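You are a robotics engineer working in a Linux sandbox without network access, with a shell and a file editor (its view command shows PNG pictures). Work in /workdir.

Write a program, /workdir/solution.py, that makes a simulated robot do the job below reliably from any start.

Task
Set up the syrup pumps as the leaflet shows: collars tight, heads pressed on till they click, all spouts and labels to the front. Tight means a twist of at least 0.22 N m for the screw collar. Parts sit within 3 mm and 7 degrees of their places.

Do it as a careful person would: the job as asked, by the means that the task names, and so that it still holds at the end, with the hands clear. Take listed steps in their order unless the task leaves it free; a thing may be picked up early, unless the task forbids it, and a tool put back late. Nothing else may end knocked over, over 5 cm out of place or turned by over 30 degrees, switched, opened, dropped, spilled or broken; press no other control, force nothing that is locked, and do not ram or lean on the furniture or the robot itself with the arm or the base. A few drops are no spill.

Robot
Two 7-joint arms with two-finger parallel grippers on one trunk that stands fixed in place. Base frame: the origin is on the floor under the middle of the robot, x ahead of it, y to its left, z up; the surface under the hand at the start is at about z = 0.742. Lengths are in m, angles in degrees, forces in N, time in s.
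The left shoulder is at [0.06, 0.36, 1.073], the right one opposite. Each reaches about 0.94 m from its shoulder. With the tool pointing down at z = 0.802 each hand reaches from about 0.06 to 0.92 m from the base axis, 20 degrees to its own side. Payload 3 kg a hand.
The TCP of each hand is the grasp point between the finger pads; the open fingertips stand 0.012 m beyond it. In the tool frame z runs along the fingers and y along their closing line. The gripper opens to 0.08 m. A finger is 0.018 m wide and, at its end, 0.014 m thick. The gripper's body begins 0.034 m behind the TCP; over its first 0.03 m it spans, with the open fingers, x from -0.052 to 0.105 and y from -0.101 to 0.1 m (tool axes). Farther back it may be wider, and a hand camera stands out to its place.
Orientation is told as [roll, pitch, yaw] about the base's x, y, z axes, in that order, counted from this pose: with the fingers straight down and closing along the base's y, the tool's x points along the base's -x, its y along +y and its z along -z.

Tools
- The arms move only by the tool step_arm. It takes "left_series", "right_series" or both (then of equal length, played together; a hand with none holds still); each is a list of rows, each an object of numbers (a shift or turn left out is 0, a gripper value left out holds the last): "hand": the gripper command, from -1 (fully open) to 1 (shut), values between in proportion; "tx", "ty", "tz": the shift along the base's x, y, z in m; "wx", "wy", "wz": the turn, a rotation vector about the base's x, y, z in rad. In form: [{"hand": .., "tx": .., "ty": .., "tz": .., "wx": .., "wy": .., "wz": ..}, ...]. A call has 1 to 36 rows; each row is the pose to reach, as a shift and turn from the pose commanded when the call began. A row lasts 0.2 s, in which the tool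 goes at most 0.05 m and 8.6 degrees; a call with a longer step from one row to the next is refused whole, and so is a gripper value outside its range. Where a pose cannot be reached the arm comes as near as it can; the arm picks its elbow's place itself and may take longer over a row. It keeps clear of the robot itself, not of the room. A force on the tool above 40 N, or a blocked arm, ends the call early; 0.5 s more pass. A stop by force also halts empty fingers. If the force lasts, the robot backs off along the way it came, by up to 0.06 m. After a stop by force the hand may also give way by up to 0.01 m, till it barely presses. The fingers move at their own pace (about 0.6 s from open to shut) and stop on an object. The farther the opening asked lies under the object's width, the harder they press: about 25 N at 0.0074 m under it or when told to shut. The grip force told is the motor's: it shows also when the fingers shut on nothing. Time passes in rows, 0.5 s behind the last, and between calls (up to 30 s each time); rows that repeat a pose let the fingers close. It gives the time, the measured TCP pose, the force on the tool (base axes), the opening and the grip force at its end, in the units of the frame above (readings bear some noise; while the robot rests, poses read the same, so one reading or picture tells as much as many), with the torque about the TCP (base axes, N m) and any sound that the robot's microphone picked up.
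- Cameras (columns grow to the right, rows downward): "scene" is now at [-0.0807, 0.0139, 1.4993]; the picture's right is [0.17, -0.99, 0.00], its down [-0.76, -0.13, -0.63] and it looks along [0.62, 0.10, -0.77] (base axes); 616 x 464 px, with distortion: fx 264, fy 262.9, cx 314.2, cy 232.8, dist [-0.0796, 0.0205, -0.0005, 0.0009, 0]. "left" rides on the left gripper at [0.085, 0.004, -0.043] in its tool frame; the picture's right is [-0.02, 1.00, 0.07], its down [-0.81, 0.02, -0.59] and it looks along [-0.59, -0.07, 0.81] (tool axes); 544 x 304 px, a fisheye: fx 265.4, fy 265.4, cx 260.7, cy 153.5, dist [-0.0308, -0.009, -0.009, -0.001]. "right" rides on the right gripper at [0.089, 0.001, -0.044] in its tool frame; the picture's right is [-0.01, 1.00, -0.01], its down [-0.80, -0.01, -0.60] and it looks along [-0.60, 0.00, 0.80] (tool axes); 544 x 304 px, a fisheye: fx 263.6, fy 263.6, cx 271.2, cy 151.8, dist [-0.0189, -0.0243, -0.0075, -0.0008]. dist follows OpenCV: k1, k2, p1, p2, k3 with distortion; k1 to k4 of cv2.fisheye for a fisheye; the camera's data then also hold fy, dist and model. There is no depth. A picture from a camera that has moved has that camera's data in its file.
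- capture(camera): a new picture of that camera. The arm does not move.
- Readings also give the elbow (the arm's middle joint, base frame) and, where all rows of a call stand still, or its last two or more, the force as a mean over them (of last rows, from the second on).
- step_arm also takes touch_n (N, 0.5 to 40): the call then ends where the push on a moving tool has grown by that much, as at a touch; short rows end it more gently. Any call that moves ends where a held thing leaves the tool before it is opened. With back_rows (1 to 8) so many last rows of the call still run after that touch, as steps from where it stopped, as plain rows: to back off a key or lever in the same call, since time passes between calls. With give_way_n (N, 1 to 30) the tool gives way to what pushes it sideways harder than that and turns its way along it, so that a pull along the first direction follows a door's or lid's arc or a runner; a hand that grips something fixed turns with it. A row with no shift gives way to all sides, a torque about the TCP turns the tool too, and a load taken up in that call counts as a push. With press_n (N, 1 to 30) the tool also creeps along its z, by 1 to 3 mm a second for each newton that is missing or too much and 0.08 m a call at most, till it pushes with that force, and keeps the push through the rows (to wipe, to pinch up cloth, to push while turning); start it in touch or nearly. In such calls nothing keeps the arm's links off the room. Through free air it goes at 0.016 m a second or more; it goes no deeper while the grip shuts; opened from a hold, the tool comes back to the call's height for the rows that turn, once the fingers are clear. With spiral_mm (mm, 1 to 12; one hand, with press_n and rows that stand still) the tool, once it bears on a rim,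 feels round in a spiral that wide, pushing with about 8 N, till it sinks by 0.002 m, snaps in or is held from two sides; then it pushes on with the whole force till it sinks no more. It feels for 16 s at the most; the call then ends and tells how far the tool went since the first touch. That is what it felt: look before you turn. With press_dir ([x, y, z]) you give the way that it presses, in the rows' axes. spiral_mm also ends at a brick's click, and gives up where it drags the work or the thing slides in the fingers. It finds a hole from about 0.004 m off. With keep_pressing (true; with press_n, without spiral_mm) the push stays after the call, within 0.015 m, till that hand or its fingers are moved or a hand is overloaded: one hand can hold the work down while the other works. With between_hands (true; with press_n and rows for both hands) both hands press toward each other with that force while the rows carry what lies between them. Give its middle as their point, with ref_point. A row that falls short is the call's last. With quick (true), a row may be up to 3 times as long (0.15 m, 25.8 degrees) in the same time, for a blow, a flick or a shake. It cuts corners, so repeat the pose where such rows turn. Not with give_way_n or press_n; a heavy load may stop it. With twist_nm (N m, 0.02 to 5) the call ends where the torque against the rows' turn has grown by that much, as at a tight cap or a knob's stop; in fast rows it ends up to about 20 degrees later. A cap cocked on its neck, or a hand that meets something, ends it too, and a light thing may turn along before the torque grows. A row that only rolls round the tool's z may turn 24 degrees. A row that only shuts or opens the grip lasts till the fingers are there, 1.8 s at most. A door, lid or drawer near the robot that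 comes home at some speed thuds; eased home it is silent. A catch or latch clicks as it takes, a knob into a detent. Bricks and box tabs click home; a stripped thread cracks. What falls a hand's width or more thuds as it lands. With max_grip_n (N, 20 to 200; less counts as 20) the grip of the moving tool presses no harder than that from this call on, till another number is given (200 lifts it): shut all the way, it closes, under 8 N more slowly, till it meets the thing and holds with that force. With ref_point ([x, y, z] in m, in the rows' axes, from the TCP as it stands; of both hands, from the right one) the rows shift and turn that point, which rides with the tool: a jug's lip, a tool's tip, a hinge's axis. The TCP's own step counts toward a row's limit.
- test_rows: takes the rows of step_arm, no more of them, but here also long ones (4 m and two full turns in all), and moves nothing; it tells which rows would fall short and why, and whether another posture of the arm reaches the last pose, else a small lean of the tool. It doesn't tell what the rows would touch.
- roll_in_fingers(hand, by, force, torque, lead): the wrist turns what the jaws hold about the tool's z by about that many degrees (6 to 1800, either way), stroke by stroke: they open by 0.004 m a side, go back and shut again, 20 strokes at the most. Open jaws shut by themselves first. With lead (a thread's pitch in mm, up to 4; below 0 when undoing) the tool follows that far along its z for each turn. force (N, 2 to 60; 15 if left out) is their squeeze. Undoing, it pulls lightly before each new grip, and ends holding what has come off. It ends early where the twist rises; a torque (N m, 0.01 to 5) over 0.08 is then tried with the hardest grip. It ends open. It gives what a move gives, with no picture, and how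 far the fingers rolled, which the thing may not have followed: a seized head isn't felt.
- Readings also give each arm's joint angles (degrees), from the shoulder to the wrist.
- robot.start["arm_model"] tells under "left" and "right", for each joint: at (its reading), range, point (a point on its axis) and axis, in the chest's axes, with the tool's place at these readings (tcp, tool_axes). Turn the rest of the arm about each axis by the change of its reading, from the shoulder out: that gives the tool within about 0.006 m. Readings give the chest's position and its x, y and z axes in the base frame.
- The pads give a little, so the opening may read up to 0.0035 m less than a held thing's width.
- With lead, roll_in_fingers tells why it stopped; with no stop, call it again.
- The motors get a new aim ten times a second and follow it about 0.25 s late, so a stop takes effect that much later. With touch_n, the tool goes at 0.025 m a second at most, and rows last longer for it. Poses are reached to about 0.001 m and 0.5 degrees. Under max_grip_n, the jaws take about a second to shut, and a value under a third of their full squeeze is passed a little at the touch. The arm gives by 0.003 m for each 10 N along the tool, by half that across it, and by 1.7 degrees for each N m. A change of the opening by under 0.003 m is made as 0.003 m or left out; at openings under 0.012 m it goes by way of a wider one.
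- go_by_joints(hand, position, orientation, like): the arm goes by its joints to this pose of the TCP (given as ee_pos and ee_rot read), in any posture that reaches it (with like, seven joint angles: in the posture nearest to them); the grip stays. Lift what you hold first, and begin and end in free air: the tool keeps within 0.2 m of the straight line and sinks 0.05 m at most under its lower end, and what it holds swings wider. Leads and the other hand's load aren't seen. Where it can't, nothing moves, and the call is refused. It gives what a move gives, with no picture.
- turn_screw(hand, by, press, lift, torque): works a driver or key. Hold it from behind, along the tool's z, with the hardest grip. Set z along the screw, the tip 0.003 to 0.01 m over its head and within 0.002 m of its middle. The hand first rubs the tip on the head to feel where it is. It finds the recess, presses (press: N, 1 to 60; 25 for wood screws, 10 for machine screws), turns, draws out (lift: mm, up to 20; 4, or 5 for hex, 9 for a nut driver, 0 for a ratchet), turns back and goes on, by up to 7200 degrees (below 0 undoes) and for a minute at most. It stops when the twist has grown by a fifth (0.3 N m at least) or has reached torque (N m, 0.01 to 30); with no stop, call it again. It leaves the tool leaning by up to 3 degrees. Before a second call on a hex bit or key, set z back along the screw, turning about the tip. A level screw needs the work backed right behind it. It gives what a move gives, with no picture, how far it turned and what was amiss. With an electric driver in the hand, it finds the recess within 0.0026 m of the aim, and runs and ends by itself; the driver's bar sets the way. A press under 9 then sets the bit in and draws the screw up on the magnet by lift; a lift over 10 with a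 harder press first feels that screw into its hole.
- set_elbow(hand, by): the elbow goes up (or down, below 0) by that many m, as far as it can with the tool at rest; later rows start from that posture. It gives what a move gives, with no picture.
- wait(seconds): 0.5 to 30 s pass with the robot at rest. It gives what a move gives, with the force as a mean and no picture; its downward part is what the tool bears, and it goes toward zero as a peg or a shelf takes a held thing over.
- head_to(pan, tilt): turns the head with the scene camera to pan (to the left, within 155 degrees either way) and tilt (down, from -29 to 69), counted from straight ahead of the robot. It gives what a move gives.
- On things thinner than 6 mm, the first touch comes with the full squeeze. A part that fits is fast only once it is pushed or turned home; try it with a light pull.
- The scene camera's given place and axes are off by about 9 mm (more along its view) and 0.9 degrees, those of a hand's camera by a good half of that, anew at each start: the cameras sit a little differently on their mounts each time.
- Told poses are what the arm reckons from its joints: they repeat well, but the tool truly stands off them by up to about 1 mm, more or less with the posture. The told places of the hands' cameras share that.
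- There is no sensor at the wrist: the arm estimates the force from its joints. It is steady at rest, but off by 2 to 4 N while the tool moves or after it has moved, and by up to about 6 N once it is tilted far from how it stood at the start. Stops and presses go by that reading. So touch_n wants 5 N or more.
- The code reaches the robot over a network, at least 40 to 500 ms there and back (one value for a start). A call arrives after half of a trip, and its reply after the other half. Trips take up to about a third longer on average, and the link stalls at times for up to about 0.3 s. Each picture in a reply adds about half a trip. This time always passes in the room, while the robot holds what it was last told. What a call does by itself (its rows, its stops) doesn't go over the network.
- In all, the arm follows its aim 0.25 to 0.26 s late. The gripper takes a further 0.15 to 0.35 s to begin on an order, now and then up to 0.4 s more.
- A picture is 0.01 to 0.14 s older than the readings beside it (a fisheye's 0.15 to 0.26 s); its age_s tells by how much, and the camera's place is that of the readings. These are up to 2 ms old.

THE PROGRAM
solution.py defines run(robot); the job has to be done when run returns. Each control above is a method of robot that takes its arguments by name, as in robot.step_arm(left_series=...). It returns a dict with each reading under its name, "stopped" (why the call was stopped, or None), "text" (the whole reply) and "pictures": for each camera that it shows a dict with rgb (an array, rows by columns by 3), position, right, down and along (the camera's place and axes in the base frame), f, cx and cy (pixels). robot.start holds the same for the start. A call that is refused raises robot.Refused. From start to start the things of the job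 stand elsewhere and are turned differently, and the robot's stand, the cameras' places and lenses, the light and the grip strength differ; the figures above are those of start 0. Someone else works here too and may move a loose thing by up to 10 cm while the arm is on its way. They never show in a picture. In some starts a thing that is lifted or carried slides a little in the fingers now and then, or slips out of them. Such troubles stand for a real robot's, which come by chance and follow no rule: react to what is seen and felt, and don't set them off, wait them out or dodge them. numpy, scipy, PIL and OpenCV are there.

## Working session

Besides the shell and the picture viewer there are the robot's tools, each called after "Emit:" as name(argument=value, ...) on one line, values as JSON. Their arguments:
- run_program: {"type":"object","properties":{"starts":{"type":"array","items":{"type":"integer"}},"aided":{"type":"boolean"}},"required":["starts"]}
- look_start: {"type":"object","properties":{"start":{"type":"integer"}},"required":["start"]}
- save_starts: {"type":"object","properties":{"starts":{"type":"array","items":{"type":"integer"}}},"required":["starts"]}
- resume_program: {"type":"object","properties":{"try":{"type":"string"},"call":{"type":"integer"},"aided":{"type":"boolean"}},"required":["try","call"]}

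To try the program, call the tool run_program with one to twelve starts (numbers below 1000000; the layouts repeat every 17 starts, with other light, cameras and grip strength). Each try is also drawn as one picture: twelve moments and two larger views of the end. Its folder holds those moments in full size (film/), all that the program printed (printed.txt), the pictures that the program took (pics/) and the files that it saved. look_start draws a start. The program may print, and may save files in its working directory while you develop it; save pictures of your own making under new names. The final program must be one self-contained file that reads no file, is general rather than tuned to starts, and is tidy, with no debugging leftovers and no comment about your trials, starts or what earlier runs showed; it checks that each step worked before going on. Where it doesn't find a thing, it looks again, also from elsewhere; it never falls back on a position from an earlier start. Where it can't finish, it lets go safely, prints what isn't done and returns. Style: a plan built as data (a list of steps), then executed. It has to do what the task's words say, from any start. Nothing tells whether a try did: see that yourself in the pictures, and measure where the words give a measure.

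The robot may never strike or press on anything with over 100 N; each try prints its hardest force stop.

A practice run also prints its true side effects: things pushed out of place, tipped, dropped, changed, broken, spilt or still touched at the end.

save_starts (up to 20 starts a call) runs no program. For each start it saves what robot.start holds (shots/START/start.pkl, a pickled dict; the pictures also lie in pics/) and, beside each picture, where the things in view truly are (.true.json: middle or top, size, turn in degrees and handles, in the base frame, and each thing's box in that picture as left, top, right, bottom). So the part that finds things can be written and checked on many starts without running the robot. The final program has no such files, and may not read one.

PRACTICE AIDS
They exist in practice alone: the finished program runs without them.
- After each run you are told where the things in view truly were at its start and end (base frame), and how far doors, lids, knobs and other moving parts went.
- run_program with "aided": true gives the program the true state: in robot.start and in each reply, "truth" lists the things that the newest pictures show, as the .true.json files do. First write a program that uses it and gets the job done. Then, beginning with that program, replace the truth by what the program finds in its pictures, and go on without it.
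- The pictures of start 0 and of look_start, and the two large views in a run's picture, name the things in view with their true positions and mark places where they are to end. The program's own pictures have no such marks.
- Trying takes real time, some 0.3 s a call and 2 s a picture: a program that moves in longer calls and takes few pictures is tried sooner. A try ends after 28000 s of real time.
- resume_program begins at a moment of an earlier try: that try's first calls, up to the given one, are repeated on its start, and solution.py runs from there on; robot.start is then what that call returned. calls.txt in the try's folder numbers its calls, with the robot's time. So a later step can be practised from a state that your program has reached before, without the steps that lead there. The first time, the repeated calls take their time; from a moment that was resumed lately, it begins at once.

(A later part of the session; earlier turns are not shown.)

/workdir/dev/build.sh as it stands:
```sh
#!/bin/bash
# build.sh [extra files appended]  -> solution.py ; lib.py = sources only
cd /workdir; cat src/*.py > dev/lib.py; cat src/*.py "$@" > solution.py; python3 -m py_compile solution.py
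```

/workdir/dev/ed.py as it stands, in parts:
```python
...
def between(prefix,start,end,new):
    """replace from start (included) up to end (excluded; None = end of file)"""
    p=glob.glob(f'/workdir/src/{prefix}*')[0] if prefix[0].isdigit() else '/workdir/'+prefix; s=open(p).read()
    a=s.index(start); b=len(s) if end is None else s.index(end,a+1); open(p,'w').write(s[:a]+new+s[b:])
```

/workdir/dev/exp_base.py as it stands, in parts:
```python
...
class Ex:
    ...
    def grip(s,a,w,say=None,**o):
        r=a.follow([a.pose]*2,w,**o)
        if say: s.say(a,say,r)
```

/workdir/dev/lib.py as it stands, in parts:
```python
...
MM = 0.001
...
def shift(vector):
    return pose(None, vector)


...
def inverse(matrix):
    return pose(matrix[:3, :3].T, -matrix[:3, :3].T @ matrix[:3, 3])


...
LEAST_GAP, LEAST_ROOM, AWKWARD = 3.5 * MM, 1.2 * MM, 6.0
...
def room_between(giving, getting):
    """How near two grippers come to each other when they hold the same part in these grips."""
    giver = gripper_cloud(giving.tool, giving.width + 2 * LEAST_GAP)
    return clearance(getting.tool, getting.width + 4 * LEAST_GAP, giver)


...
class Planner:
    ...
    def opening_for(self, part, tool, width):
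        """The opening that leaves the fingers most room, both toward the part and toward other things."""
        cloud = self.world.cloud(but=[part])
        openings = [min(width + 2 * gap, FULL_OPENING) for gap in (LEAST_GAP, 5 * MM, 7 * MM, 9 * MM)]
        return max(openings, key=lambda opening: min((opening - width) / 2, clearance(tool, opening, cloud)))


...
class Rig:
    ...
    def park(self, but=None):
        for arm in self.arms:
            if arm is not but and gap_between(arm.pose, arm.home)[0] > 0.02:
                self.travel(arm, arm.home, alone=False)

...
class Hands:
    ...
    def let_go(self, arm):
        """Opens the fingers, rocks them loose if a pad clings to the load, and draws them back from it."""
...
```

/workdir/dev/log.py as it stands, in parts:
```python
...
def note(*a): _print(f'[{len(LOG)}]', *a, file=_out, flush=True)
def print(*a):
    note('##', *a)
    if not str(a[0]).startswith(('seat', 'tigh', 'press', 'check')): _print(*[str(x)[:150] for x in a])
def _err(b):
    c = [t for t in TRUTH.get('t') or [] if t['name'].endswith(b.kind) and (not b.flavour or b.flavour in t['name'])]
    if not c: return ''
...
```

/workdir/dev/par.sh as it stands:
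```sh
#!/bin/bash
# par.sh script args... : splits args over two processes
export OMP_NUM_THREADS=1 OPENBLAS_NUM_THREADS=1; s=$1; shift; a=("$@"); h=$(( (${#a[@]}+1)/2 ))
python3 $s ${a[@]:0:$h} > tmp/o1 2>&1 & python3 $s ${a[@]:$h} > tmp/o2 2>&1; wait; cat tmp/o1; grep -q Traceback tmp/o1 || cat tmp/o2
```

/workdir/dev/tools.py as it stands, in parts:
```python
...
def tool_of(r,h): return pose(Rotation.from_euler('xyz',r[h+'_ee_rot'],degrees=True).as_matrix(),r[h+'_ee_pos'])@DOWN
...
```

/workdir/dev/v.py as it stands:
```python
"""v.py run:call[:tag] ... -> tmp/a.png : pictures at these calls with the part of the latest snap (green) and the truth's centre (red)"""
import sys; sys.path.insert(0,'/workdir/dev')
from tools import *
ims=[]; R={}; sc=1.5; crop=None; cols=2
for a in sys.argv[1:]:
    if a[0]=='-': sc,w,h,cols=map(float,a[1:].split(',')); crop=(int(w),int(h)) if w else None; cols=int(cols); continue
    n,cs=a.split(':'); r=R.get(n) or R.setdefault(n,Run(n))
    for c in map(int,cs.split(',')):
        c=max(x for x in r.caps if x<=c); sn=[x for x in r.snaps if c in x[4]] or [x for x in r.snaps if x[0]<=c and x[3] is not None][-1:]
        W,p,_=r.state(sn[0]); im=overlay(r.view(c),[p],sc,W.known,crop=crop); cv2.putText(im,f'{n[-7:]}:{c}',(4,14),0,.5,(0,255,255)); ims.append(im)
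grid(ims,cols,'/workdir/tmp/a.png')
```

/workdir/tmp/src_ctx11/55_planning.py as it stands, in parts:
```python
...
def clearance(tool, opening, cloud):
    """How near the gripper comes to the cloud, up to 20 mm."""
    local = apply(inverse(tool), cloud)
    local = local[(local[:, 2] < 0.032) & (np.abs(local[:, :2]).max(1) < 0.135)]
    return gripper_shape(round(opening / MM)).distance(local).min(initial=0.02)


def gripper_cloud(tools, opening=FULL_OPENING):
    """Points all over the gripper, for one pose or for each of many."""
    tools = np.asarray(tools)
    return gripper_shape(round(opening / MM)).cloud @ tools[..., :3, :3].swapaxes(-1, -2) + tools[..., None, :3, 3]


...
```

```bash
cd /workdir; grep -n -A16 "^def room_between" src/55_planning.py; grep -n -B1 -A22 "^def gripper_pieces\|^def gripper_shape" src/*.py | cut -d- -f3- | head -50; grep -n -A8 "def opening_for" src/55_planning.py; dev/L 039_start82 780 799 220
```

```text
62:def room_between(giving, getting):
63-    """How near two grippers come to each other when they hold the same part in these grips."""
64-    giver = gripper_cloud(giving.tool, giving.width + 2 * LEAST_GAP)
65-    return clearance(getting.tool, getting.width + 4 * LEAST_GAP, giver)
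66-
67-
68-def cheapest(costs, count):
69-    """The indices of the lowest finite costs."""
70-    order = np.argsort(costs, axis=None)[:min(count, np.isfinite(costs).sum())]
71-    return zip(*np.unravel_index(order, costs.shape))
72-
73-
74-@lru_cache(None)
75-def grips_of(kind, scale):
76-    """Each listed way to hold the part, from every direction in which the gripper gets there."""
77-    cloud, grips = scale * shape_of(kind).cloud, []
78-    for point, axes, width, depth, cost, drop in GRIPS[kind]:
@lru_cache(None)
src/10_models.py:64:def gripper_shape(opening_mm):
    """The room that the fingers, palm, camera and wrist take in the tool frame, also on their way in."""
    half = opening_mm / 2
    pad = box(9, (half, half + 15), (-36, FINGERTIP))
    shank = np.vstack([box(9, (half, half + 15), (-6, -5)), box(10.5, (half, half + 28), (-36, -22))])
    palm = np.vstack([box(15, 100, (-PALM - 1, -PALM)), box(31, 102, (-110, -42))])
    return Shape([piece * (1, side, 1) for piece in (pad, shank) for side in (-1, 1)]
                 + [palm, box((-53, 0), 22, (-110, -42)), box((0, 109), 30, (-110, -38)),
                    lathe((92, -135), (92, -103), sides=12), lathe((70, -270), (70, -130), sides=8)], 14.0)


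@dataclass(eq=False)
class Body:
    """A shape at a place."""
    kind: str
    shape: Shape
    pose: np.ndarray
    scale: float = 1.0
    colour: str = None      # the colour map that shows it
    flavour: str = None
    steady: bool = True     # whether nothing is known to have moved it since it was measured
    fast: bool = False      # whether it is screwed, clamped or clicked in place
    lost: bool = False      # whether it has to be searched for
245:    def opening_for(self, part, tool, width):
246-        """The opening that leaves the fingers most room, both toward the part and toward other things."""
247-        cloud = self.world.cloud(but=[part])
248-        openings = [min(width + 2 * gap, FULL_OPENING) for gap in (LEAST_GAP, 5 * MM, 7 * MM, 9 * MM)]
249-        return max(openings, key=lambda opening: min((opening - width) / 2, clearance(tool, opening, cloud)))
[788] remeasure True 0.73 0.73 moved 7.6 0.8 err 0.8 1.0 0.1 yaw 1 tilt 75/75
[788] legs [('right', 25, 1, 'lean', 51, [0.522, -0.023, 1.095]), ('left', 31, 1, 'lean', 15, [0.694, 0.119, 0.894])] True from [ 0.623 -0.037 0.751]
[795] confirm True 0.42 0.39 0.43 moved 0.6 0.2 err 0.2 0.7 0.1 yaw 0 tilt 75/75
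```

```bash
cd /workdir && python3 dev/v.py 039_start82:805,806
```

```text
(no output)
```

View /workdir/tmp/a.png

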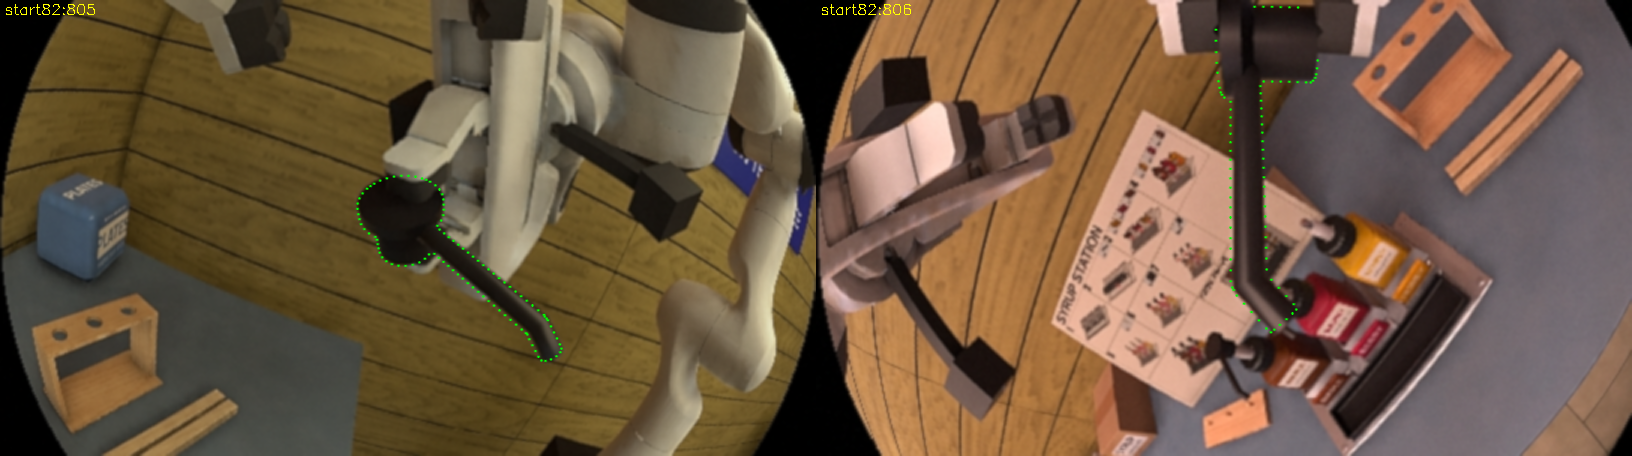

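```bash
cd /workdir && grep -n -A8 "^def clearance\|^def gripper_cloud" src/*.py | cut -d: -f2- | cut -c1-170 | sed 's/^src[^ ]*py-//' ; grep -n "LEAST_GAP" src/55_planning.py | head -3; dev/p <<'E'
r=Run('039_start82')
for c in (809,810,811,812):
    d=r.log[c-1][2]; R=tool_of(d,'right'); L=tool_of(d,'left')
    print(c,[round(1e3*clearance(L,d['left_width'],gripper_cloud(R,w)),1) for w in (.032,d['right_width'])],round(1e3*clearance(R,d['right_width'],gripper_cloud(L,d['left_width'])),1), (inverse(R)@L)[:3,3].round(3),(inverse(R)@L)[:3,2].round(2),(inverse(R)@L)[:3,1].round(2), (R[:3,:3].T@d['right_wrist_force']).round(0),(R[:3,:3].T@d['right_ft_torque']).round(1))
E
```

```text
49:def clearance(tool, opening, cloud):
50-    """How near the gripper comes to the cloud, up to 20 mm."""
51-    local = apply(inverse(tool), cloud)
, 2] < 0.032) & (np.abs(local[:, :2]).max(1) < 0.135)]
53-    return gripper_shape(round(opening / MM)).distance(local).min(initial=0.02)
54-
55-
56:def gripper_cloud(tools, opening=FULL_OPENING):
57-    """Points all over the gripper, for one pose or for each of many."""
58-    tools = np.asarray(tools)
3, :3].swapaxes(-1, -2) + tools[..., None, :3, 3]
60-
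61-

63-    """How near two grippers come to each other when they hold the same part in these grips."""
64-    giver = gripper_cloud(giving.tool, giving.width + 2 * LEAST_GAP)
28:LEAST_GAP, LEAST_ROOM, AWKWARD = 3.5 * MM, 1.2 * MM, 6.0
64:    giver = gripper_cloud(giving.tool, giving.width + 2 * LEAST_GAP)
65:    return clearance(getting.tool, getting.width + 4 * LEAST_GAP, giver)
809 [np.float32(4.2), np.float32(3.6)] 0.9 [0.001 0.011 0.011] [-0.17 -0.97 -0.19] [-0.77  0.01  0.64] [-4. -1.  0.] [ 0.2  0.1 -0. ]
810 [np.float32(1.9), np.float32(1.9)] 0.3 [0.002 0.015 0.01 ] [-0.16 -0.97 -0.2 ] [-0.77 -0.01  0.64] [-5. -5.  4.] [ 0.   0.1 -0.2]
811 [np.float32(2.1), np.float32(2.1)] -1.1 [0.002 0.016 0.01 ] [-0.16 -0.97 -0.18] [-0.77  0.01  0.63] [-8. -3. 34.] [ 0.7 -0.3  0. ]
812 [np.float32(2.3), np.float32(2.3)] -0.8 [0.002 0.015 0.01 ] [-0.15 -0.97 -0.18] [-0.77  0.01  0.63] [-1. -2. -1.] [-0.1  0.1 -0.2]
```

```bash
cd /workdir && sed -n '1,112p' src/55_planning.py; sed -n '/def handover/,/def opening_for/p' src/55_planning.py; cat tmp/th.py
```

```text
# ---------------------------------------------------------------------------------------------- grasp planning

def directions(axis, first, angles):
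    return [apply(turn(axis, angle), first) for angle in angles]


# Where each kind can be held: the point between the pads (mm), the closing directions, the width (mm), how far
# the point lies beyond the TCP (mm), a cost, and how far above its seat the part is let go in this grip (mm;
# inf: the grip is no good for seating it).
GRIPS = {
    "trough": [((x, 0, 14), [X], 3, 6.5, 2, 0) for x in (-24.4, 24.4)]
    + [((0, y, 13), [X], 51.8, 7.5, 0, 0) for y in (-BAY_PITCH / 2, BAY_PITCH / 2)]
    + [((x, 0, 9.5), [Z], 19, 3, 2, np.inf) for x in (-24.4, 24.4)],
    "plate": [((0, 0, 24), [Y], 51.6, 5, 0, 0), ((0, 0, 33), [X], 5.2, 7.5, 2, 6.5)]
    + [((0, 0, z), [Y], 51.6, depth, 1, 0) for z in (10, 18.6) for depth in (10.7, 13)]
    + [((0, y, 8), [X], 5.2, 5, 2, np.inf) for y in (-19, 19)],
    "bottle": [((0, 0, 119.5), [X, Y], 56, -30, 0, 0), ((0, 0, 112), directions(Z, Y, (0, 45, 90, 135)), 32.2, 5, 2, 0)]
    + [((s * 16 * axis[1], s * 16 * axis[0], 82), [axis], 56, 4, 1, 0) for axis in (X, Y) for s in (-1, 1)],
    "stem": [((0, 0, 132), directions(Z, Y, range(0, 180, 30)), 14.6, 2, 0, 0)],
    "collar": [((0, 0, z), directions(Z, Y, range(0, 180, 30)), 43.6, 7, 0, 0) for z in (16, 4.6)],
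    "head": [((0, 0, 23.3), [Y], 33, 2, 0, 0), ((0, 0, 23.3), directions(Z, Y, (-35, 35)), 33, 2, 1, 0)]
    + [((0, 0, 13.3), [Z], 26.7, depth, 1, np.inf) for depth in (9, 12)]
    + [((0, 0, 4), directions(Z, Y, (0, 60, 90, 120)), 22.8, 6, 2, np.inf)]
    + [((x, 0, 20.2 + x / 22), [Y], 7.4, 4, 2, np.inf) for x in (-40, -55)],
}
LEAST_GAP, LEAST_ROOM, AWKWARD = 3.5 * MM, 1.2 * MM, 6.0


@dataclass(eq=False)
class Grip:
    """A way to hold a part. tool is the TCP's pose in the part's frame; in a rough grip the part may turn."""
    tool: np.ndarray
    width: float
    cost: float = 0.0
    drop: float = 0.0
    rough: bool = False


@dataclass
class Leg:
    """One arm takes the part in this grip and brings it to this pose."""
    arm: Arm
    grip: Grip
    place: np.ndarray


def clearance(tool, opening, cloud):
    """How near the gripper comes to the cloud, up to 20 mm."""
    local = apply(inverse(tool), cloud)
    local = local[(local[:, 2] < 0.032) & (np.abs(local[:, :2]).max(1) < 0.135)]
    return gripper_shape(round(opening / MM)).distance(local).min(initial=0.02)


def gripper_cloud(tools, opening=FULL_OPENING):
    """Points all over the gripper, for one pose or for each of many."""
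    tools = np.asarray(tools)
    return gripper_shape(round(opening / MM)).cloud @ tools[..., :3, :3].swapaxes(-1, -2) + tools[..., None, :3, 3]


def room_between(giving, getting):
    """How near two grippers come to each other when they hold the same part in these grips."""
    giver = gripper_cloud(giving.tool, giving.width + 2 * LEAST_GAP)
    return clearance(getting.tool, getting.width + 4 * LEAST_GAP, giver)


def cheapest(costs, count):
    """The indices of the lowest finite costs."""
    order = np.argsort(costs, axis=None)[:min(count, np.isfinite(costs).sum())]
    return zip(*np.unravel_index(order, costs.shape))


@lru_cache(None)
def grips_of(kind, scale):
    """Each listed way to hold the part, from every direction in which the gripper gets there."""
    cloud, grips = scale * shape_of(kind).cloud, []
    for point, axes, width, depth, cost, drop in GRIPS[kind]:
        for axis, side, tilt in itertools.product(axes, (0, 180), range(0, 360, 15)):
            tool = (shift(np.array(point) * MM * scale) @ swing(Y, axis) @ turn(Z, side) @ turn(Y, tilt) @ DOWN
                    @ shift(-depth * MM * Z))
            grip = Grip(tool, width * MM * scale, cost, drop * MM)
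            if clearance(tool, grip.width + 2 * LEAST_GAP, cloud) > 2 * MM:
                grips.append(grip)
    return grips


def rough_grip(part, x, y, z, yaw, lean, roll):
    """The grip with the fingertips' lower edge at this point (mm, from the part's middle), if it would hold."""
    tool = (shift(part.middle + np.array([x, y, z]) * MM) @ turn(Z, yaw) @ turn(X, roll) @ turn(Y, lean)
            @ shift(np.array([np.clip(-lean, -9, 9), 0, FINGERTIP]) * MM) @ DOWN)
    tool = inverse(part.pose) @ tool
    skin = apply(inverse(tool), part.scale * part.shape.skin)
    between = np.abs(skin - 3 * MM * Z)[:, ::2].max(1) < 9 * MM
    if not between.any():
        return None
    across, facing = skin[between, 1], part.shape.skin_normals[between] @ tool[:3, 1]
    low, high = across.min(), across.max()
    square = min(facing[across > high - 3 * MM].max(), -facing[across < low + 3 * MM].min())
    tool, opening = tool @ shift((low + high) / 2 * Y), high - low + 2 * LEAST_GAP
    if square < 0.8 or opening > FULL_OPENING or clearance(tool, opening, part.scale * part.shape.cloud) < 1 * MM:
        return None
    bite = FINGERTIP * MM - skin[between, 2].min()
    cost = 15 * (1 - square) + 50 * abs(skin[:, 0].mean()) + 2 * rises(bite, 6 * MM, 2 * MM)
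    return Grip(tool, high - low, cost, rough=True)


class Planner:
    """Chooses the arm and the grip for bringing a part somewhere, with a change of grip on the way if need be."""

    def __init__(self, world, arms):
        self.world, self.arms = world, arms
import sys; sys.path.insert(0,'/workdir/dev')
from tools import *
for kind in sys.argv[1:]:
  r=Run('025_start18'); W,p,v=r.at(1421,'remeasure'); rig=fake_rig(r,W); m=p.middle
  if kind!='head':
    W,_,_=r.state([x for x in r.snaps if x[1]=='step'][{'plate':1,'bottle':4,'stem':7,'collar':10,'trough':0}[kind]]); rig=fake_rig(r,W); p=W.bodies(kind)[0]; m=W.free_places(p)[0][:3,3]
  goal=W.seat_pose(kind,max(W.bodies(SEATS[kind].base),key=lambda b:b.middle[1]),0)
  for rest in {'head':[(75,-7),(180,0)],'plate':[(0,90),(0,-90),(180,0),(90,0),(-90,0)],'bottle':[(0,90),(90,0),(180,0)],'stem':[(0,83)],'collar':[(0,90)],'trough':[(0,90),(0,180)]}[kind]:
    for yaw in range(10,360,120):
      p.pose=shift(m*(1,1,0))@turn(Z,yaw)@W.resting(p,*rest,0); p.pose=W.toppled(p).pose; t=time.process_time()
      try: legs,ok=rig.planner.legs(p,[goal@turn(Z,s) for s in SEATS[kind].spins])
      except Trouble as e: print(e); continue
      print(kind,rest,yaw,ok,[(l.arm.side[0],round(l.grip.width*1e3),round(angle_between((l.place@l.grip.tool)[:3,2],-Z))) for l in legs],'take',round(angle_between((p.pose@legs[0].grip.tool)[:3,2],-Z)),'up',legs[-1].place[2,2].round(1),len(legs)>1 and round(room_between(*[l.grip for l in legs])*1e3),'%.0fs'%(time.process_time()-t))
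```

```bash
cd /workdir && sed -n '128,243p' src/55_planning.py; dev/par.sh tmp/th.py head plate > tmp/th_before.txt; cat tmp/th_before.txt
```

```text
    def costs(self, part, places, grips, aloft=False):
        """How awkward it is for each arm to hold the part at each place in each grip (inf: impossible)."""
        table, cloud, distances = self.world.table, self.world.cloud([part]), self.world.distance_field([part])
        tools = (np.array(places)[:, None] @ np.array([grip.tool for grip in grips])).reshape(-1, 4, 4)
        openings = np.tile([grip.width + 2 * LEAST_GAP for grip in grips], len(places))
        lowest = [part.at(place).corners[:, 2].min() for place in places]
        lifts = np.repeat(np.maximum(table + 0.195 - np.array(lowest), 0.02), len(grips))
        _, firsts, copies = np.unique(np.column_stack([tools.reshape(-1, 16), openings]).round(4) + 0.0, axis=0,
                                      return_index=True, return_inverse=True)
        tools, openings, lifts = tools[firsts], openings[firsts], lifts[firsts]
        costs = np.full((len(self.arms), len(tools)), np.inf)
        for cost, arm in zip(costs, self.arms):
            inward = -arm.outward * tools[:, 1, 2]
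            tried = np.flatnonzero((tools[:, 2, 2] < 0.1) & (inward > (0.45 if aloft else -0.8)))
            lifted = tools[tried] + lifts[tried, None, None] * (shift(Z) - pose())
            spare = np.min([arm.spare(tools[tried], distances), arm.spare(tools[tried] @ shift(-0.06 * Z)),
                            arm.spare(lifted)], axis=0)
            cost[tried] = np.where(spare > 4, 1.5 * rises(spare, 30, 4), np.inf)
        for i in np.flatnonzero(np.isfinite(costs).any(0)):
            above_table = gripper_cloud(tools[i], openings[i])[:, 2].min() > table + 0.5 * MM
            room = clearance(tools[i], openings[i], cloud) if above_table else 0.0
            lean = 0.0 if aloft else angle_between(tools[i, :3, 2], -Z)
            costs[:, i] += 2 * rises(room, 10 * MM, 0) ** 2 + lean / 12 if room > LEAST_ROOM else np.inf
        costs += 4 * ~self.world.off_the_walls(tools) + 2 * self.troubles_at(tools)
        return costs[:, copies.ravel()].reshape(len(self.arms), len(places), len(grips))

    def seating_costs(self, part, goals, grips):
        """As costs, for the poses at which the part is let go."""
        costs = np.full((len(self.arms), len(goals), len(grips)), np.inf)
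        for drop in {grip.drop for grip in grips} - {np.inf}:
            same = [i for i, grip in enumerate(grips) if grip.drop == drop]
            costs[..., same] = self.costs(part, [shift(drop * Z) @ goal for goal in goals], [grips[i] for i in same])
        return costs

    def direct(self, part, grips, costs, places):
        """The cheapest single leg, if there is one; a long way for the joints adds to the cost."""
        legs = []
        for arm, place, grip in cheapest(costs, 60):
            leg = Leg(self.arms[arm], grips[grip], places[place])
            first, last = leg.arm.kinematics.solve([part.pose @ leg.grip.tool, leg.place @ leg.grip.tool])[0]
            legs.append((costs[arm, place, grip] + np.abs(last - first).max() / 8, leg))
        return [min(legs, key=lambda entry: entry[0])[1]] if legs else []

    def meeting(self, part, giver, grips):
        """The handiest pose in the air for passing the part from the one grip to the other, with its cost."""
        facing = swing(grips[1].tool[:3, 2] - grips[0].tool[:3, 2], self.arms[giver].outward * Y)
        stops = [shift((0.5, 0, self.world.table + 0.36)) @ turn(Z, yaw) @ turn(Y, roll) @ facing
                 @ shift(-part.scale * part.shape.middle) for yaw in (-15, 0, 15) for roll in range(0, 360, 15)]
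        costs = self.costs(part, stops, grips, aloft=True)
        totals = costs[giver, :, 0] + costs[1 - giver, :, 1]
        return stops[totals.argmin()], totals.min()

    def handed_over(self, part, grips, taking, leaving, places):
        """The cheapest two legs with a handover in the air between them, if there are any."""
        costs, options = taking[:, 0, :, None] + leaving.min(1)[::-1, None], []
        for pair in np.argwhere(np.isfinite(costs).any(0)):
            room = room_between(*(grips[i] for i in pair))
            costs[:, pair[0], pair[1]] += -300 * room if room > 4 * MM else np.inf
        for giver, first, second in cheapest(costs, 40):
            stop, cost = self.meeting(part, giver, [grips[first], grips[second]])
            options.append((costs[giver, first, second] + cost, Leg(self.arms[giver], grips[first], stop),
                            Leg(self.arms[1 - giver], grips[second], places[leaving[1 - giver, :, second].argmin()])))
        cost, *legs = min(options, key=lambda option: option[0], default=[np.inf])
        return legs if cost < np.inf else []

    def pulled_clear(self, part, rests):
        """A leg to one of the rests in any grip that gets at the part. Random grips are varied toward more room."""
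        cloud, distances = self.world.cloud([part]), self.world.distance_field([part])
        picker = np.random.default_rng(len(self.troubled))
        points = (picker.choice(part.to_base(part.shape.cloud), 3000) - part.middle) / MM
        trials, found = np.hstack([points, picker.uniform(-1, 1, (3000, 3)) * (180, 50, 15)]), []
        for _ in range(7):
            fresh = [(trial, grip) for trial in trials for grip in [rough_grip(part, *trial)] if grip]
            tools = np.array([part.pose @ grip.tool for _, grip in fresh]).reshape(-1, 4, 4)
            for i in np.flatnonzero(np.max([arm.spare(tools, distances) for arm in self.arms], 0) > 8):
                opening = fresh[i][1].width + 2 * LEAST_GAP
                room = min(clearance(tools[i], opening, cloud), 2.5 * MM,
                           gripper_cloud(tools[i], opening)[:, 2].min() - self.world.table + 1.5 * MM)
                found.append((fresh[i][1].cost - 2 * room / MM, *fresh[i]))
            found.sort(key=lambda entry: entry[0])
            best = list({(entry[1][3] // 30, entry[1][4] // 30): entry for entry in reversed(found)}.values())
            best = sorted(best, key=lambda entry: entry[0])[:12]
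            if not best:
                return []
            trials = np.repeat([trial for _, trial, _ in best], 80, axis=0)
            trials += picker.normal(size=trials.shape) * picker.uniform(size=(len(trials), 1)) * (6, 6, 2, 12, 8, 4)
        grips = [grip for _, _, grip in best]
        taking = self.costs(part, [part.pose], grips) + [grip.cost for grip in grips]
        return self.direct(part, grips, taking + self.costs(part, shift(15 * MM * Z) @ rests, grips), rests)

    def legs(self, part, goals):
        """The legs to one of the goals, or else to a place on the table where the part can be taken anew.

        Also returns whether they end at a goal."""
        grips = grips_of(part.kind, part.scale)
        own = np.array([grip.cost for grip in grips])
        taking = self.costs(part, [part.pose], grips) + own
        seating = self.seating_costs(part, goals, grips)
        if (taking + seating).min() < AWKWARD:
            return self.direct(part, grips, taking + seating, goals), True
        useful = np.flatnonzero(np.isfinite(np.minimum(taking, seating)).any((0, 1)))
        grips, own, taking, seating = [grips[i] for i in useful], own[useful], taking[..., useful], seating[..., useful]
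        rests = self.world.free_places(part)
        resting = self.costs(part, rests, grips)
        onward = (2 * (resting + own) + seating.min(1, keepdims=True)).min((0, 2), keepdims=True)
        if (taking + resting + onward).min() < (2 * taking + seating).min() - 2:
            return self.direct(part, grips, taking + resting + onward, rests), False
        legs = (self.direct(part, grips, taking + seating, goals)
                or self.handed_over(part, grips, taking, seating + own, goals))
        if legs:
            return legs, True
        legs = (self.handed_over(part, grips, taking, resting + own + onward, rests)
                or self.direct(part, grips, taking + resting, rests) or self.pulled_clear(part, rests))
        if not legs:
            raise Impasse(f"the fingers can't get at the {part.kind}")
        return legs, False
head (75, -7) 10 True [('l', 26, 66), ('r', 32, 45)] take 27 up 1.0 9 7s
head (75, -7) 130 True [('l', 26, 66), ('r', 32, 45)] take 27 up 1.0 9 7s
head (75, -7) 250 True [('r', 26, 91), ('l', 32, 30)] take 27 up 1.0 10 8s
head (180, 0) 10 True [('r', 22, 75), ('l', 32, 0)] take 30 up 1.0 12 14s
head (180, 0) 130 True [('l', 22, 69), ('r', 32, 45)] take 0 up 1.0 14 12s
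head (180, 0) 250 True [('l', 22, 73), ('r', 32, 45)] take 0 up 1.0 14 12s
plate (0, 90) 10 True [('r', 50, 61), ('l', 5, 0)] take 15 up 1.0 20 7s
plate (0, 90) 130 True [('r', 50, 61), ('l', 5, 0)] take 15 up 1.0 18 6s
plate (0, 90) 250 False [('l', 50, 45), ('r', 5, 0)] take 0 up 1.0 11 5s
plate (0, -90) 10 True [('r', 50, 60), ('l', 5, 0)] take 0 up 1.0 11 5s
plate (0, -90) 130 True [('r', 50, 60), ('l', 5, 0)] take 0 up 1.0 11 5s
plate (0, -90) 250 True [('r', 50, 68), ('l', 5, 0)] take 15 up 1.0 20 6s
plate (180, 0) 10 True [('r', 50, 90), ('l', 5, 0)] take 0 up 1.0 20 14s
plate (180, 0) 130 True [('r', 50, 90), ('l', 5, 0)] take 0 up 1.0 20 14s
plate (180, 0) 250 True [('r', 50, 90), ('l', 5, 0)] take 0 up 1.0 20 14s
plate (90, 0) 10 True [('r', 5, 45), ('l', 5, 0)] take 0 up 1.0 11 5s
plate (90, 0) 130 True [('r', 5, 45), ('l', 5, 0)] take 0 up 1.0 11 9s
plate (90, 0) 250 True [('r', 5, 45), ('l', 5, 0)] take 0 up 1.0 11 5s
plate (-90, 0) 10 True [('r', 5, 45), ('l', 5, 0)] take 0 up 1.0 11 9s
plate (-90, 0) 130 True [('r', 5, 45), ('l', 5, 0)] take 0 up 1.0 8 5s
plate (-90, 0) 250 True [('r', 5, 45), ('l', 5, 0)] take 0 up 1.0 11 10s
```

```bash
cd /workdir && dev/e <<'E'
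between('55','''def room_between(giving, getting):''','''def cheapest''','''def room_between(giving, getting):
    """How near two grippers, open or shut, come to each other when they hold the same part in these grips."""
    giver = np.vstack([gripper_cloud(giving.tool, giving.width),
                       gripper_cloud(giving.tool @ shift(-6 * MM * Z), giving.width + 3 * LEAST_GAP)])
    return min(clearance(getting.tool, getting.width + wider, giver) for wider in (0, 4 * LEAST_GAP))


''')
sub('70','''        self.let_go(giver)
''','''        self.let_go(giver, giver.grip.width + 3 * LEAST_GAP)
''')
sub('70','''    def let_go(self, arm):''','''    def let_go(self, arm, opening=None):''')
sub('70','''        opening = self.planner.opening_for(part, arm.pose, max(arm.opening, arm.grip.width))''','''        opening = opening or self.planner.opening_for(part, arm.pose, max(arm.opening, arm.grip.width))''')
E
dev/par.sh tmp/th.py head plate | cut -c1-110; dev/par.sh tmp/th.py bottle collar stem trough | cut -c1-110
```

```text
head (75, -7) 10 True [('l', 26, 67), ('r', 32, 45)] take 40 up 1.0 6 4s
head (75, -7) 130 True [('l', 26, 67), ('r', 32, 45)] take 40 up 1.0 6 5s
head (75, -7) 250 True [('l', 26, 67), ('r', 32, 45)] take 40 up 1.0 6 5s
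head (180, 0) 10 True [('r', 22, 75), ('l', 32, 0)] take 30 up 1.0 5 12s
head (180, 0) 130 True [('l', 22, 69), ('r', 32, 45)] take 0 up 1.0 11 11s
head (180, 0) 250 True [('l', 22, 73), ('r', 32, 45)] take 0 up 1.0 11 11s
plate (0, 90) 10 True [('r', 50, 61), ('l', 5, 0)] take 15 up 1.0 16 5s
plate (0, 90) 130 True [('r', 50, 45), ('l', 5, 0)] take 0 up 1.0 11 5s
plate (0, 90) 250 False [('l', 50, 45), ('r', 5, 0)] take 0 up 1.0 11 4s
plate (0, -90) 10 True [('r', 50, 60), ('l', 5, 0)] take 0 up 1.0 11 4s
plate (0, -90) 130 True [('r', 50, 60), ('l', 5, 0)] take 0 up 1.0 11 5s
plate (0, -90) 250 True [('r', 50, 68), ('l', 5, 0)] take 15 up 1.0 16 6s
plate (180, 0) 10 True [('r', 50, 90), ('l', 5, 0)] take 0 up 1.0 16 14s
plate (180, 0) 130 True [('r', 50, 90), ('l', 5, 0)] take 0 up 1.0 16 14s
plate (180, 0) 250 True [('r', 50, 90), ('l', 5, 0)] take 0 up 1.0 16 13s
plate (90, 0) 10 True [('r', 5, 45), ('l', 5, 0)] take 0 up 1.0 11 5s
plate (90, 0) 130 True [('r', 5, 45), ('l', 5, 0)] take 0 up 1.0 11 6s
plate (90, 0) 250 True [('r', 5, 45), ('l', 5, 0)] take 0 up 1.0 11 5s
plate (-90, 0) 10 True [('r', 5, 45), ('l', 5, 0)] take 0 up 1.0 11 6s
plate (-90, 0) 130 True [('r', 5, 45), ('l', 5, 0)] take 0 up 1.0 8 5s
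plate (-90, 0) 250 True [('r', 5, 45), ('l', 5, 0)] take 0 up 1.0 11 10s
bottle (0, 90) 10 False [('r', 54, 60)] take 30 up 1.0 False 3s
bottle (0, 90) 130 False [('r', 54, 30)] take 60 up 1.0 False 3s
bottle (0, 90) 250 False [('r', 54, 75)] take 15 up 1.0 False 3s
bottle (90, 0) 10 False [('r', 54, 75)] take 15 up 1.0 False 4s
bottle (90, 0) 130 False [('r', 54, 45)] take 45 up 1.0 False 3s
bottle (90, 0) 250 False [('r', 54, 75)] take 15 up 1.0 False 4s
bottle (180, 0) 10 False [('r', 55, 3)] take 3 up -1.0 False 13s
bottle (180, 0) 130 False [('r', 71, 9)] take 9 up -1.0 False 12s
bottle (180, 0) 250 False [('r', 72, 5)] take 5 up -1.0 False 12s
collar (0, 90) 10 True [('l', 42, 90)] take 5 up 1.0 False 7s
collar (0, 90) 130 True [('l', 42, 75)] take 16 up 1.0 False 7s
collar (0, 90) 250 False [('r', 42, 5)] take 5 up -0.0 False 7s
stem (0, 83) 10 True [('r', 14, 60)] take 24 up 1.0 False 6s
stem (0, 83) 130 True [('r', 14, 60)] take 24 up 1.0 False 6s
stem (0, 83) 250 False [('r', 14, 7)] take 10 up 0.1 False 7s
trough (0, 90) 10 True [('r', 18, 55), ('l', 50, 15)] take 30 up 1.0 12 4s
trough (0, 90) 130 True [('r', 18, 47), ('l', 50, 15)] take 15 up 1.0 7 3s
trough (0, 90) 250 True [('r', 18, 76), ('l', 50, 15)] take 30 up 1.0 12 3s
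trough (0, 180) 10 True [('r', 50, 90), ('l', 50, 0)] take 0 up 1.0 20 8s
trough (0, 180) 130 True [('r', 50, 90), ('l', 50, 0)] take 0 up 1.0 20 4s
trough (0, 180) 250 True [('r', 50, 90), ('l', 50, 0)] take 0 up 1.0 20 8s
```

```bash
cd /workdir && grep -n -A12 "^class Trouble" src/*.py | cut -c1-150; cat dev/resume.py | head -30; cat tmp/resume.txt
```

```text
src/00_geometry.py:26:class Trouble(Exception):
src/00_geometry.py-27-    """A move or a check did not go as planned; the step looks again and retries."""
src/00_geometry.py-28-
src/00_geometry.py-29-
src/00_geometry.py-30-class Refusal(Trouble):
src/00_geometry.py-31-    """The robot refused a call, and nothing moved."""
src/00_geometry.py-32-
src/00_geometry.py-33-
src/00_geometry.py-34-class Impasse(Trouble):
src/00_geometry.py-35-    """No way is seen to go on with a step as things lie now."""
src/00_geometry.py-36-
src/00_geometry.py-37-
src/00_geometry.py-38-# ---------------------------------------------------------------------------------------------- geometry


# ---- development resume harness: tmp/resume.txt holds lines "run call steps"; the one whose arm poses match is revived
_logged_run = run
def run(robot):
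    cur = dict(robot.start); best = None
    for line in open('/workdir/tmp/resume.txt'):
        name, call, steps = line.split(); d = pickle.load(open(f'/workdir/runs/{name}/log.pkl', 'rb')); r = dict(d['start'])
        for l in d['log'][:int(call)]: r.update(l[2])
        miss = sum(np.linalg.norm(np.subtract(r[h + '_ee_pos'], cur.get(h + '_ee_pos', r[h + '_ee_pos']))) for h in SIDES) + abs(r['t'] - cur['t']) / 1000
        if best is None or miss < best[0]: best = miss, d, int(call), int(steps), r, name
    _, d, call, steps, r, name = best; note('resumed', name, call)
    snap = [x for x in d['snaps'] if x[0] <= call][-1]
    class Robot:
        start = d['start']; Refused = robot.Refused
        def __getattr__(s, n): return getattr(robot, n)
    def prepare(job):
        rig, W = job.rig, job.world; rig.link.readings.update(r); rig.link.call('wait', seconds=.5)
        W.table, W.scale, W.outline, W.bare = d['world']; W.table_slack = 1e-6
        W.known = [Body(k, shape_of(k), p, sc, COLOURS[k], f, *rest) for k, f, p, sc, *rest in snap[2]]
        for a, h in zip(rig.arms, d['homes']): a.aim = a.pose; a.home = h; a.mount.error, a.mount.table_tint = d['mounts'][a.side]; a.mount.known = True
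        job.chosen = {k: W.known[i] for k, i in snap[5].items()}
        current = [l for l in open(f'/workdir/runs/{name}/log.txt') if ' STEP ' in l and int(l[1:l.index(']')]) <= call][-1]
        plan = make_plan(("maple", "berry", "honey")); first = [str(s) in current for s in plan].index(True)
        if snap[1] == 'recovered': job.part(plan[first].kind, plan[first].bay, plan[first].flavour).lost = True
        return plan[first:first + steps]
    Job.prepare = prepare
    _logged_run(Robot())
034_start57 587 1
034_start58 1440 1
```

```bash
cd /workdir && dev/e <<'E'
sub('80','''ATTEMPTS = 14
''','''ATTEMPTS = 14
SETBACKS = (Trouble, ValueError, IndexError)    # the last two where the pictures leave nothing to compute with
''')
sub('80','''            except Trouble as trouble:
                print(f"survey''','''            except SETBACKS as trouble:
                print(f"survey''')
sub('80','''            except Trouble as trouble:
                print(f"{step}''','''            except SETBACKS as trouble:
                print(f"{step}''')
sub('80','''    except Trouble as trouble:
        print(trouble)''','''    except SETBACKS as trouble:
        print(trouble)''')
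sub('80','''            with suppress(Trouble):
                if arm.load''','''            with suppress(*SETBACKS):
                if arm.load''')
sub('80','''        with suppress(Trouble):
            rig.park()''','''        with suppress(*SETBACKS):
            rig.park()''')
E
python3 - <<'E'
s=open('/workdir/dev/log.py').read()
s=s.replace("    note('##', *a)\n","    note('##', *a)\n    import sys\n    if sys.exc_info()[0] in (ValueError, IndexError): note(traceback.format_exc()); _print('EXC', a[0])\n",1)
open('/workdir/dev/log.py','w').write(s)
E
echo "039_start88 862 4" > tmp/resume.txt; dev/build.sh dev/log.py dev/resume.py
```

```text
(no output)
```

Emit:
resume_program(try="039_start88", call=862, aided=true)

```text
start 88: the program ran to its end; ended at 2545 s after 122 calls; force stops 0; side effects: none; picture: runs/040_start88/film.png
truly, at the start (base frame, m): drip trough middle [0.429, 0.115, 0.757], turned 95.0 degrees; maple plate middle [0.544, -0.377, 0.771], turned 72.0 degrees; maple bottle middle [0.551, 0.458, 0.806], turned 97.0 degrees; pump stem middle [0.71, -0.208, 0.83], turned 163.0 degrees; berry plate middle [0.592, -0.23, 0.771], turned 72.0 degrees; berry bottle middle [0.59, 0.227, 0.806], turned 6.0 degrees; pump stem middle [0.715, -0.265, 0.83], turned -77.0 degrees; honey plate middle [0.568, -0.304, 0.771], turned 72.0 degrees; honey bottle middle [0.474, 0.365, 0.806], turned 168.0 degrees; pump stem middle [0.72, -0.323, 0.83], turned 45.0 degrees; screw collar middle [0.455, -0.092, 0.758], turned -71.0 degrees; pump head middle [0.664, 0.335, 0.773], turned -102.0 degrees; screw collar middle [0.452, -0.219, 0.758], turned -62.0 degrees; pump head middle [0.676, 0.28, 0.773], turned -111.0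 degrees; screw collar middle [0.45, -0.402, 0.758], turned 106.0 degrees; pump head middle [0.725, 0.155, 0.76], turned 24.0 degrees
truly, at the end (base frame, m): drip trough middle [0.556, 0.0, 0.763], turned 91.0 degrees; maple plate middle [0.594, 0.085, 0.772], turned -88.0 degrees; maple bottle middle [0.645, 0.085, 0.812], turned -89.0 degrees; pump stem middle [0.646, 0.084, 0.841], turned 175.0 degrees; berry plate middle [0.597, 0.002, 0.772], turned -89.0 degrees; berry bottle middle [0.648, 0.002, 0.812], turned -89.0 degrees; pump stem middle [0.647, 0.001, 0.841], turned -52.0 degrees; honey plate middle [0.598, -0.081, 0.772], turned -89.0 degrees; honey bottle middle [0.649, -0.08, 0.812], turned -89.0 degrees; pump stem middle [0.65, -0.08, 0.84], turned 75.0 degrees; screw collar middle [0.649, -0.08, 0.869], turned -119.0 degrees; pump head middle [0.615, 0.084, 0.919], turned -89.0 degrees; screw collar middle [0.648, 0.002, 0.869], turned -102.0 degrees; pump head middle [0.616, 0.003, 0.919], turned -93.0 degrees; screw collar middle [0.645, 0.085, 0.869], turned 33.0 degrees; pump head middle [0.619, -0.081, 0.919], turned -89.0 degrees
All steps are done.
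```

```bash
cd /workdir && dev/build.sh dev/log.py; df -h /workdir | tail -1
```

```text
/dev/vda        252G   13G   69G  16% /
```

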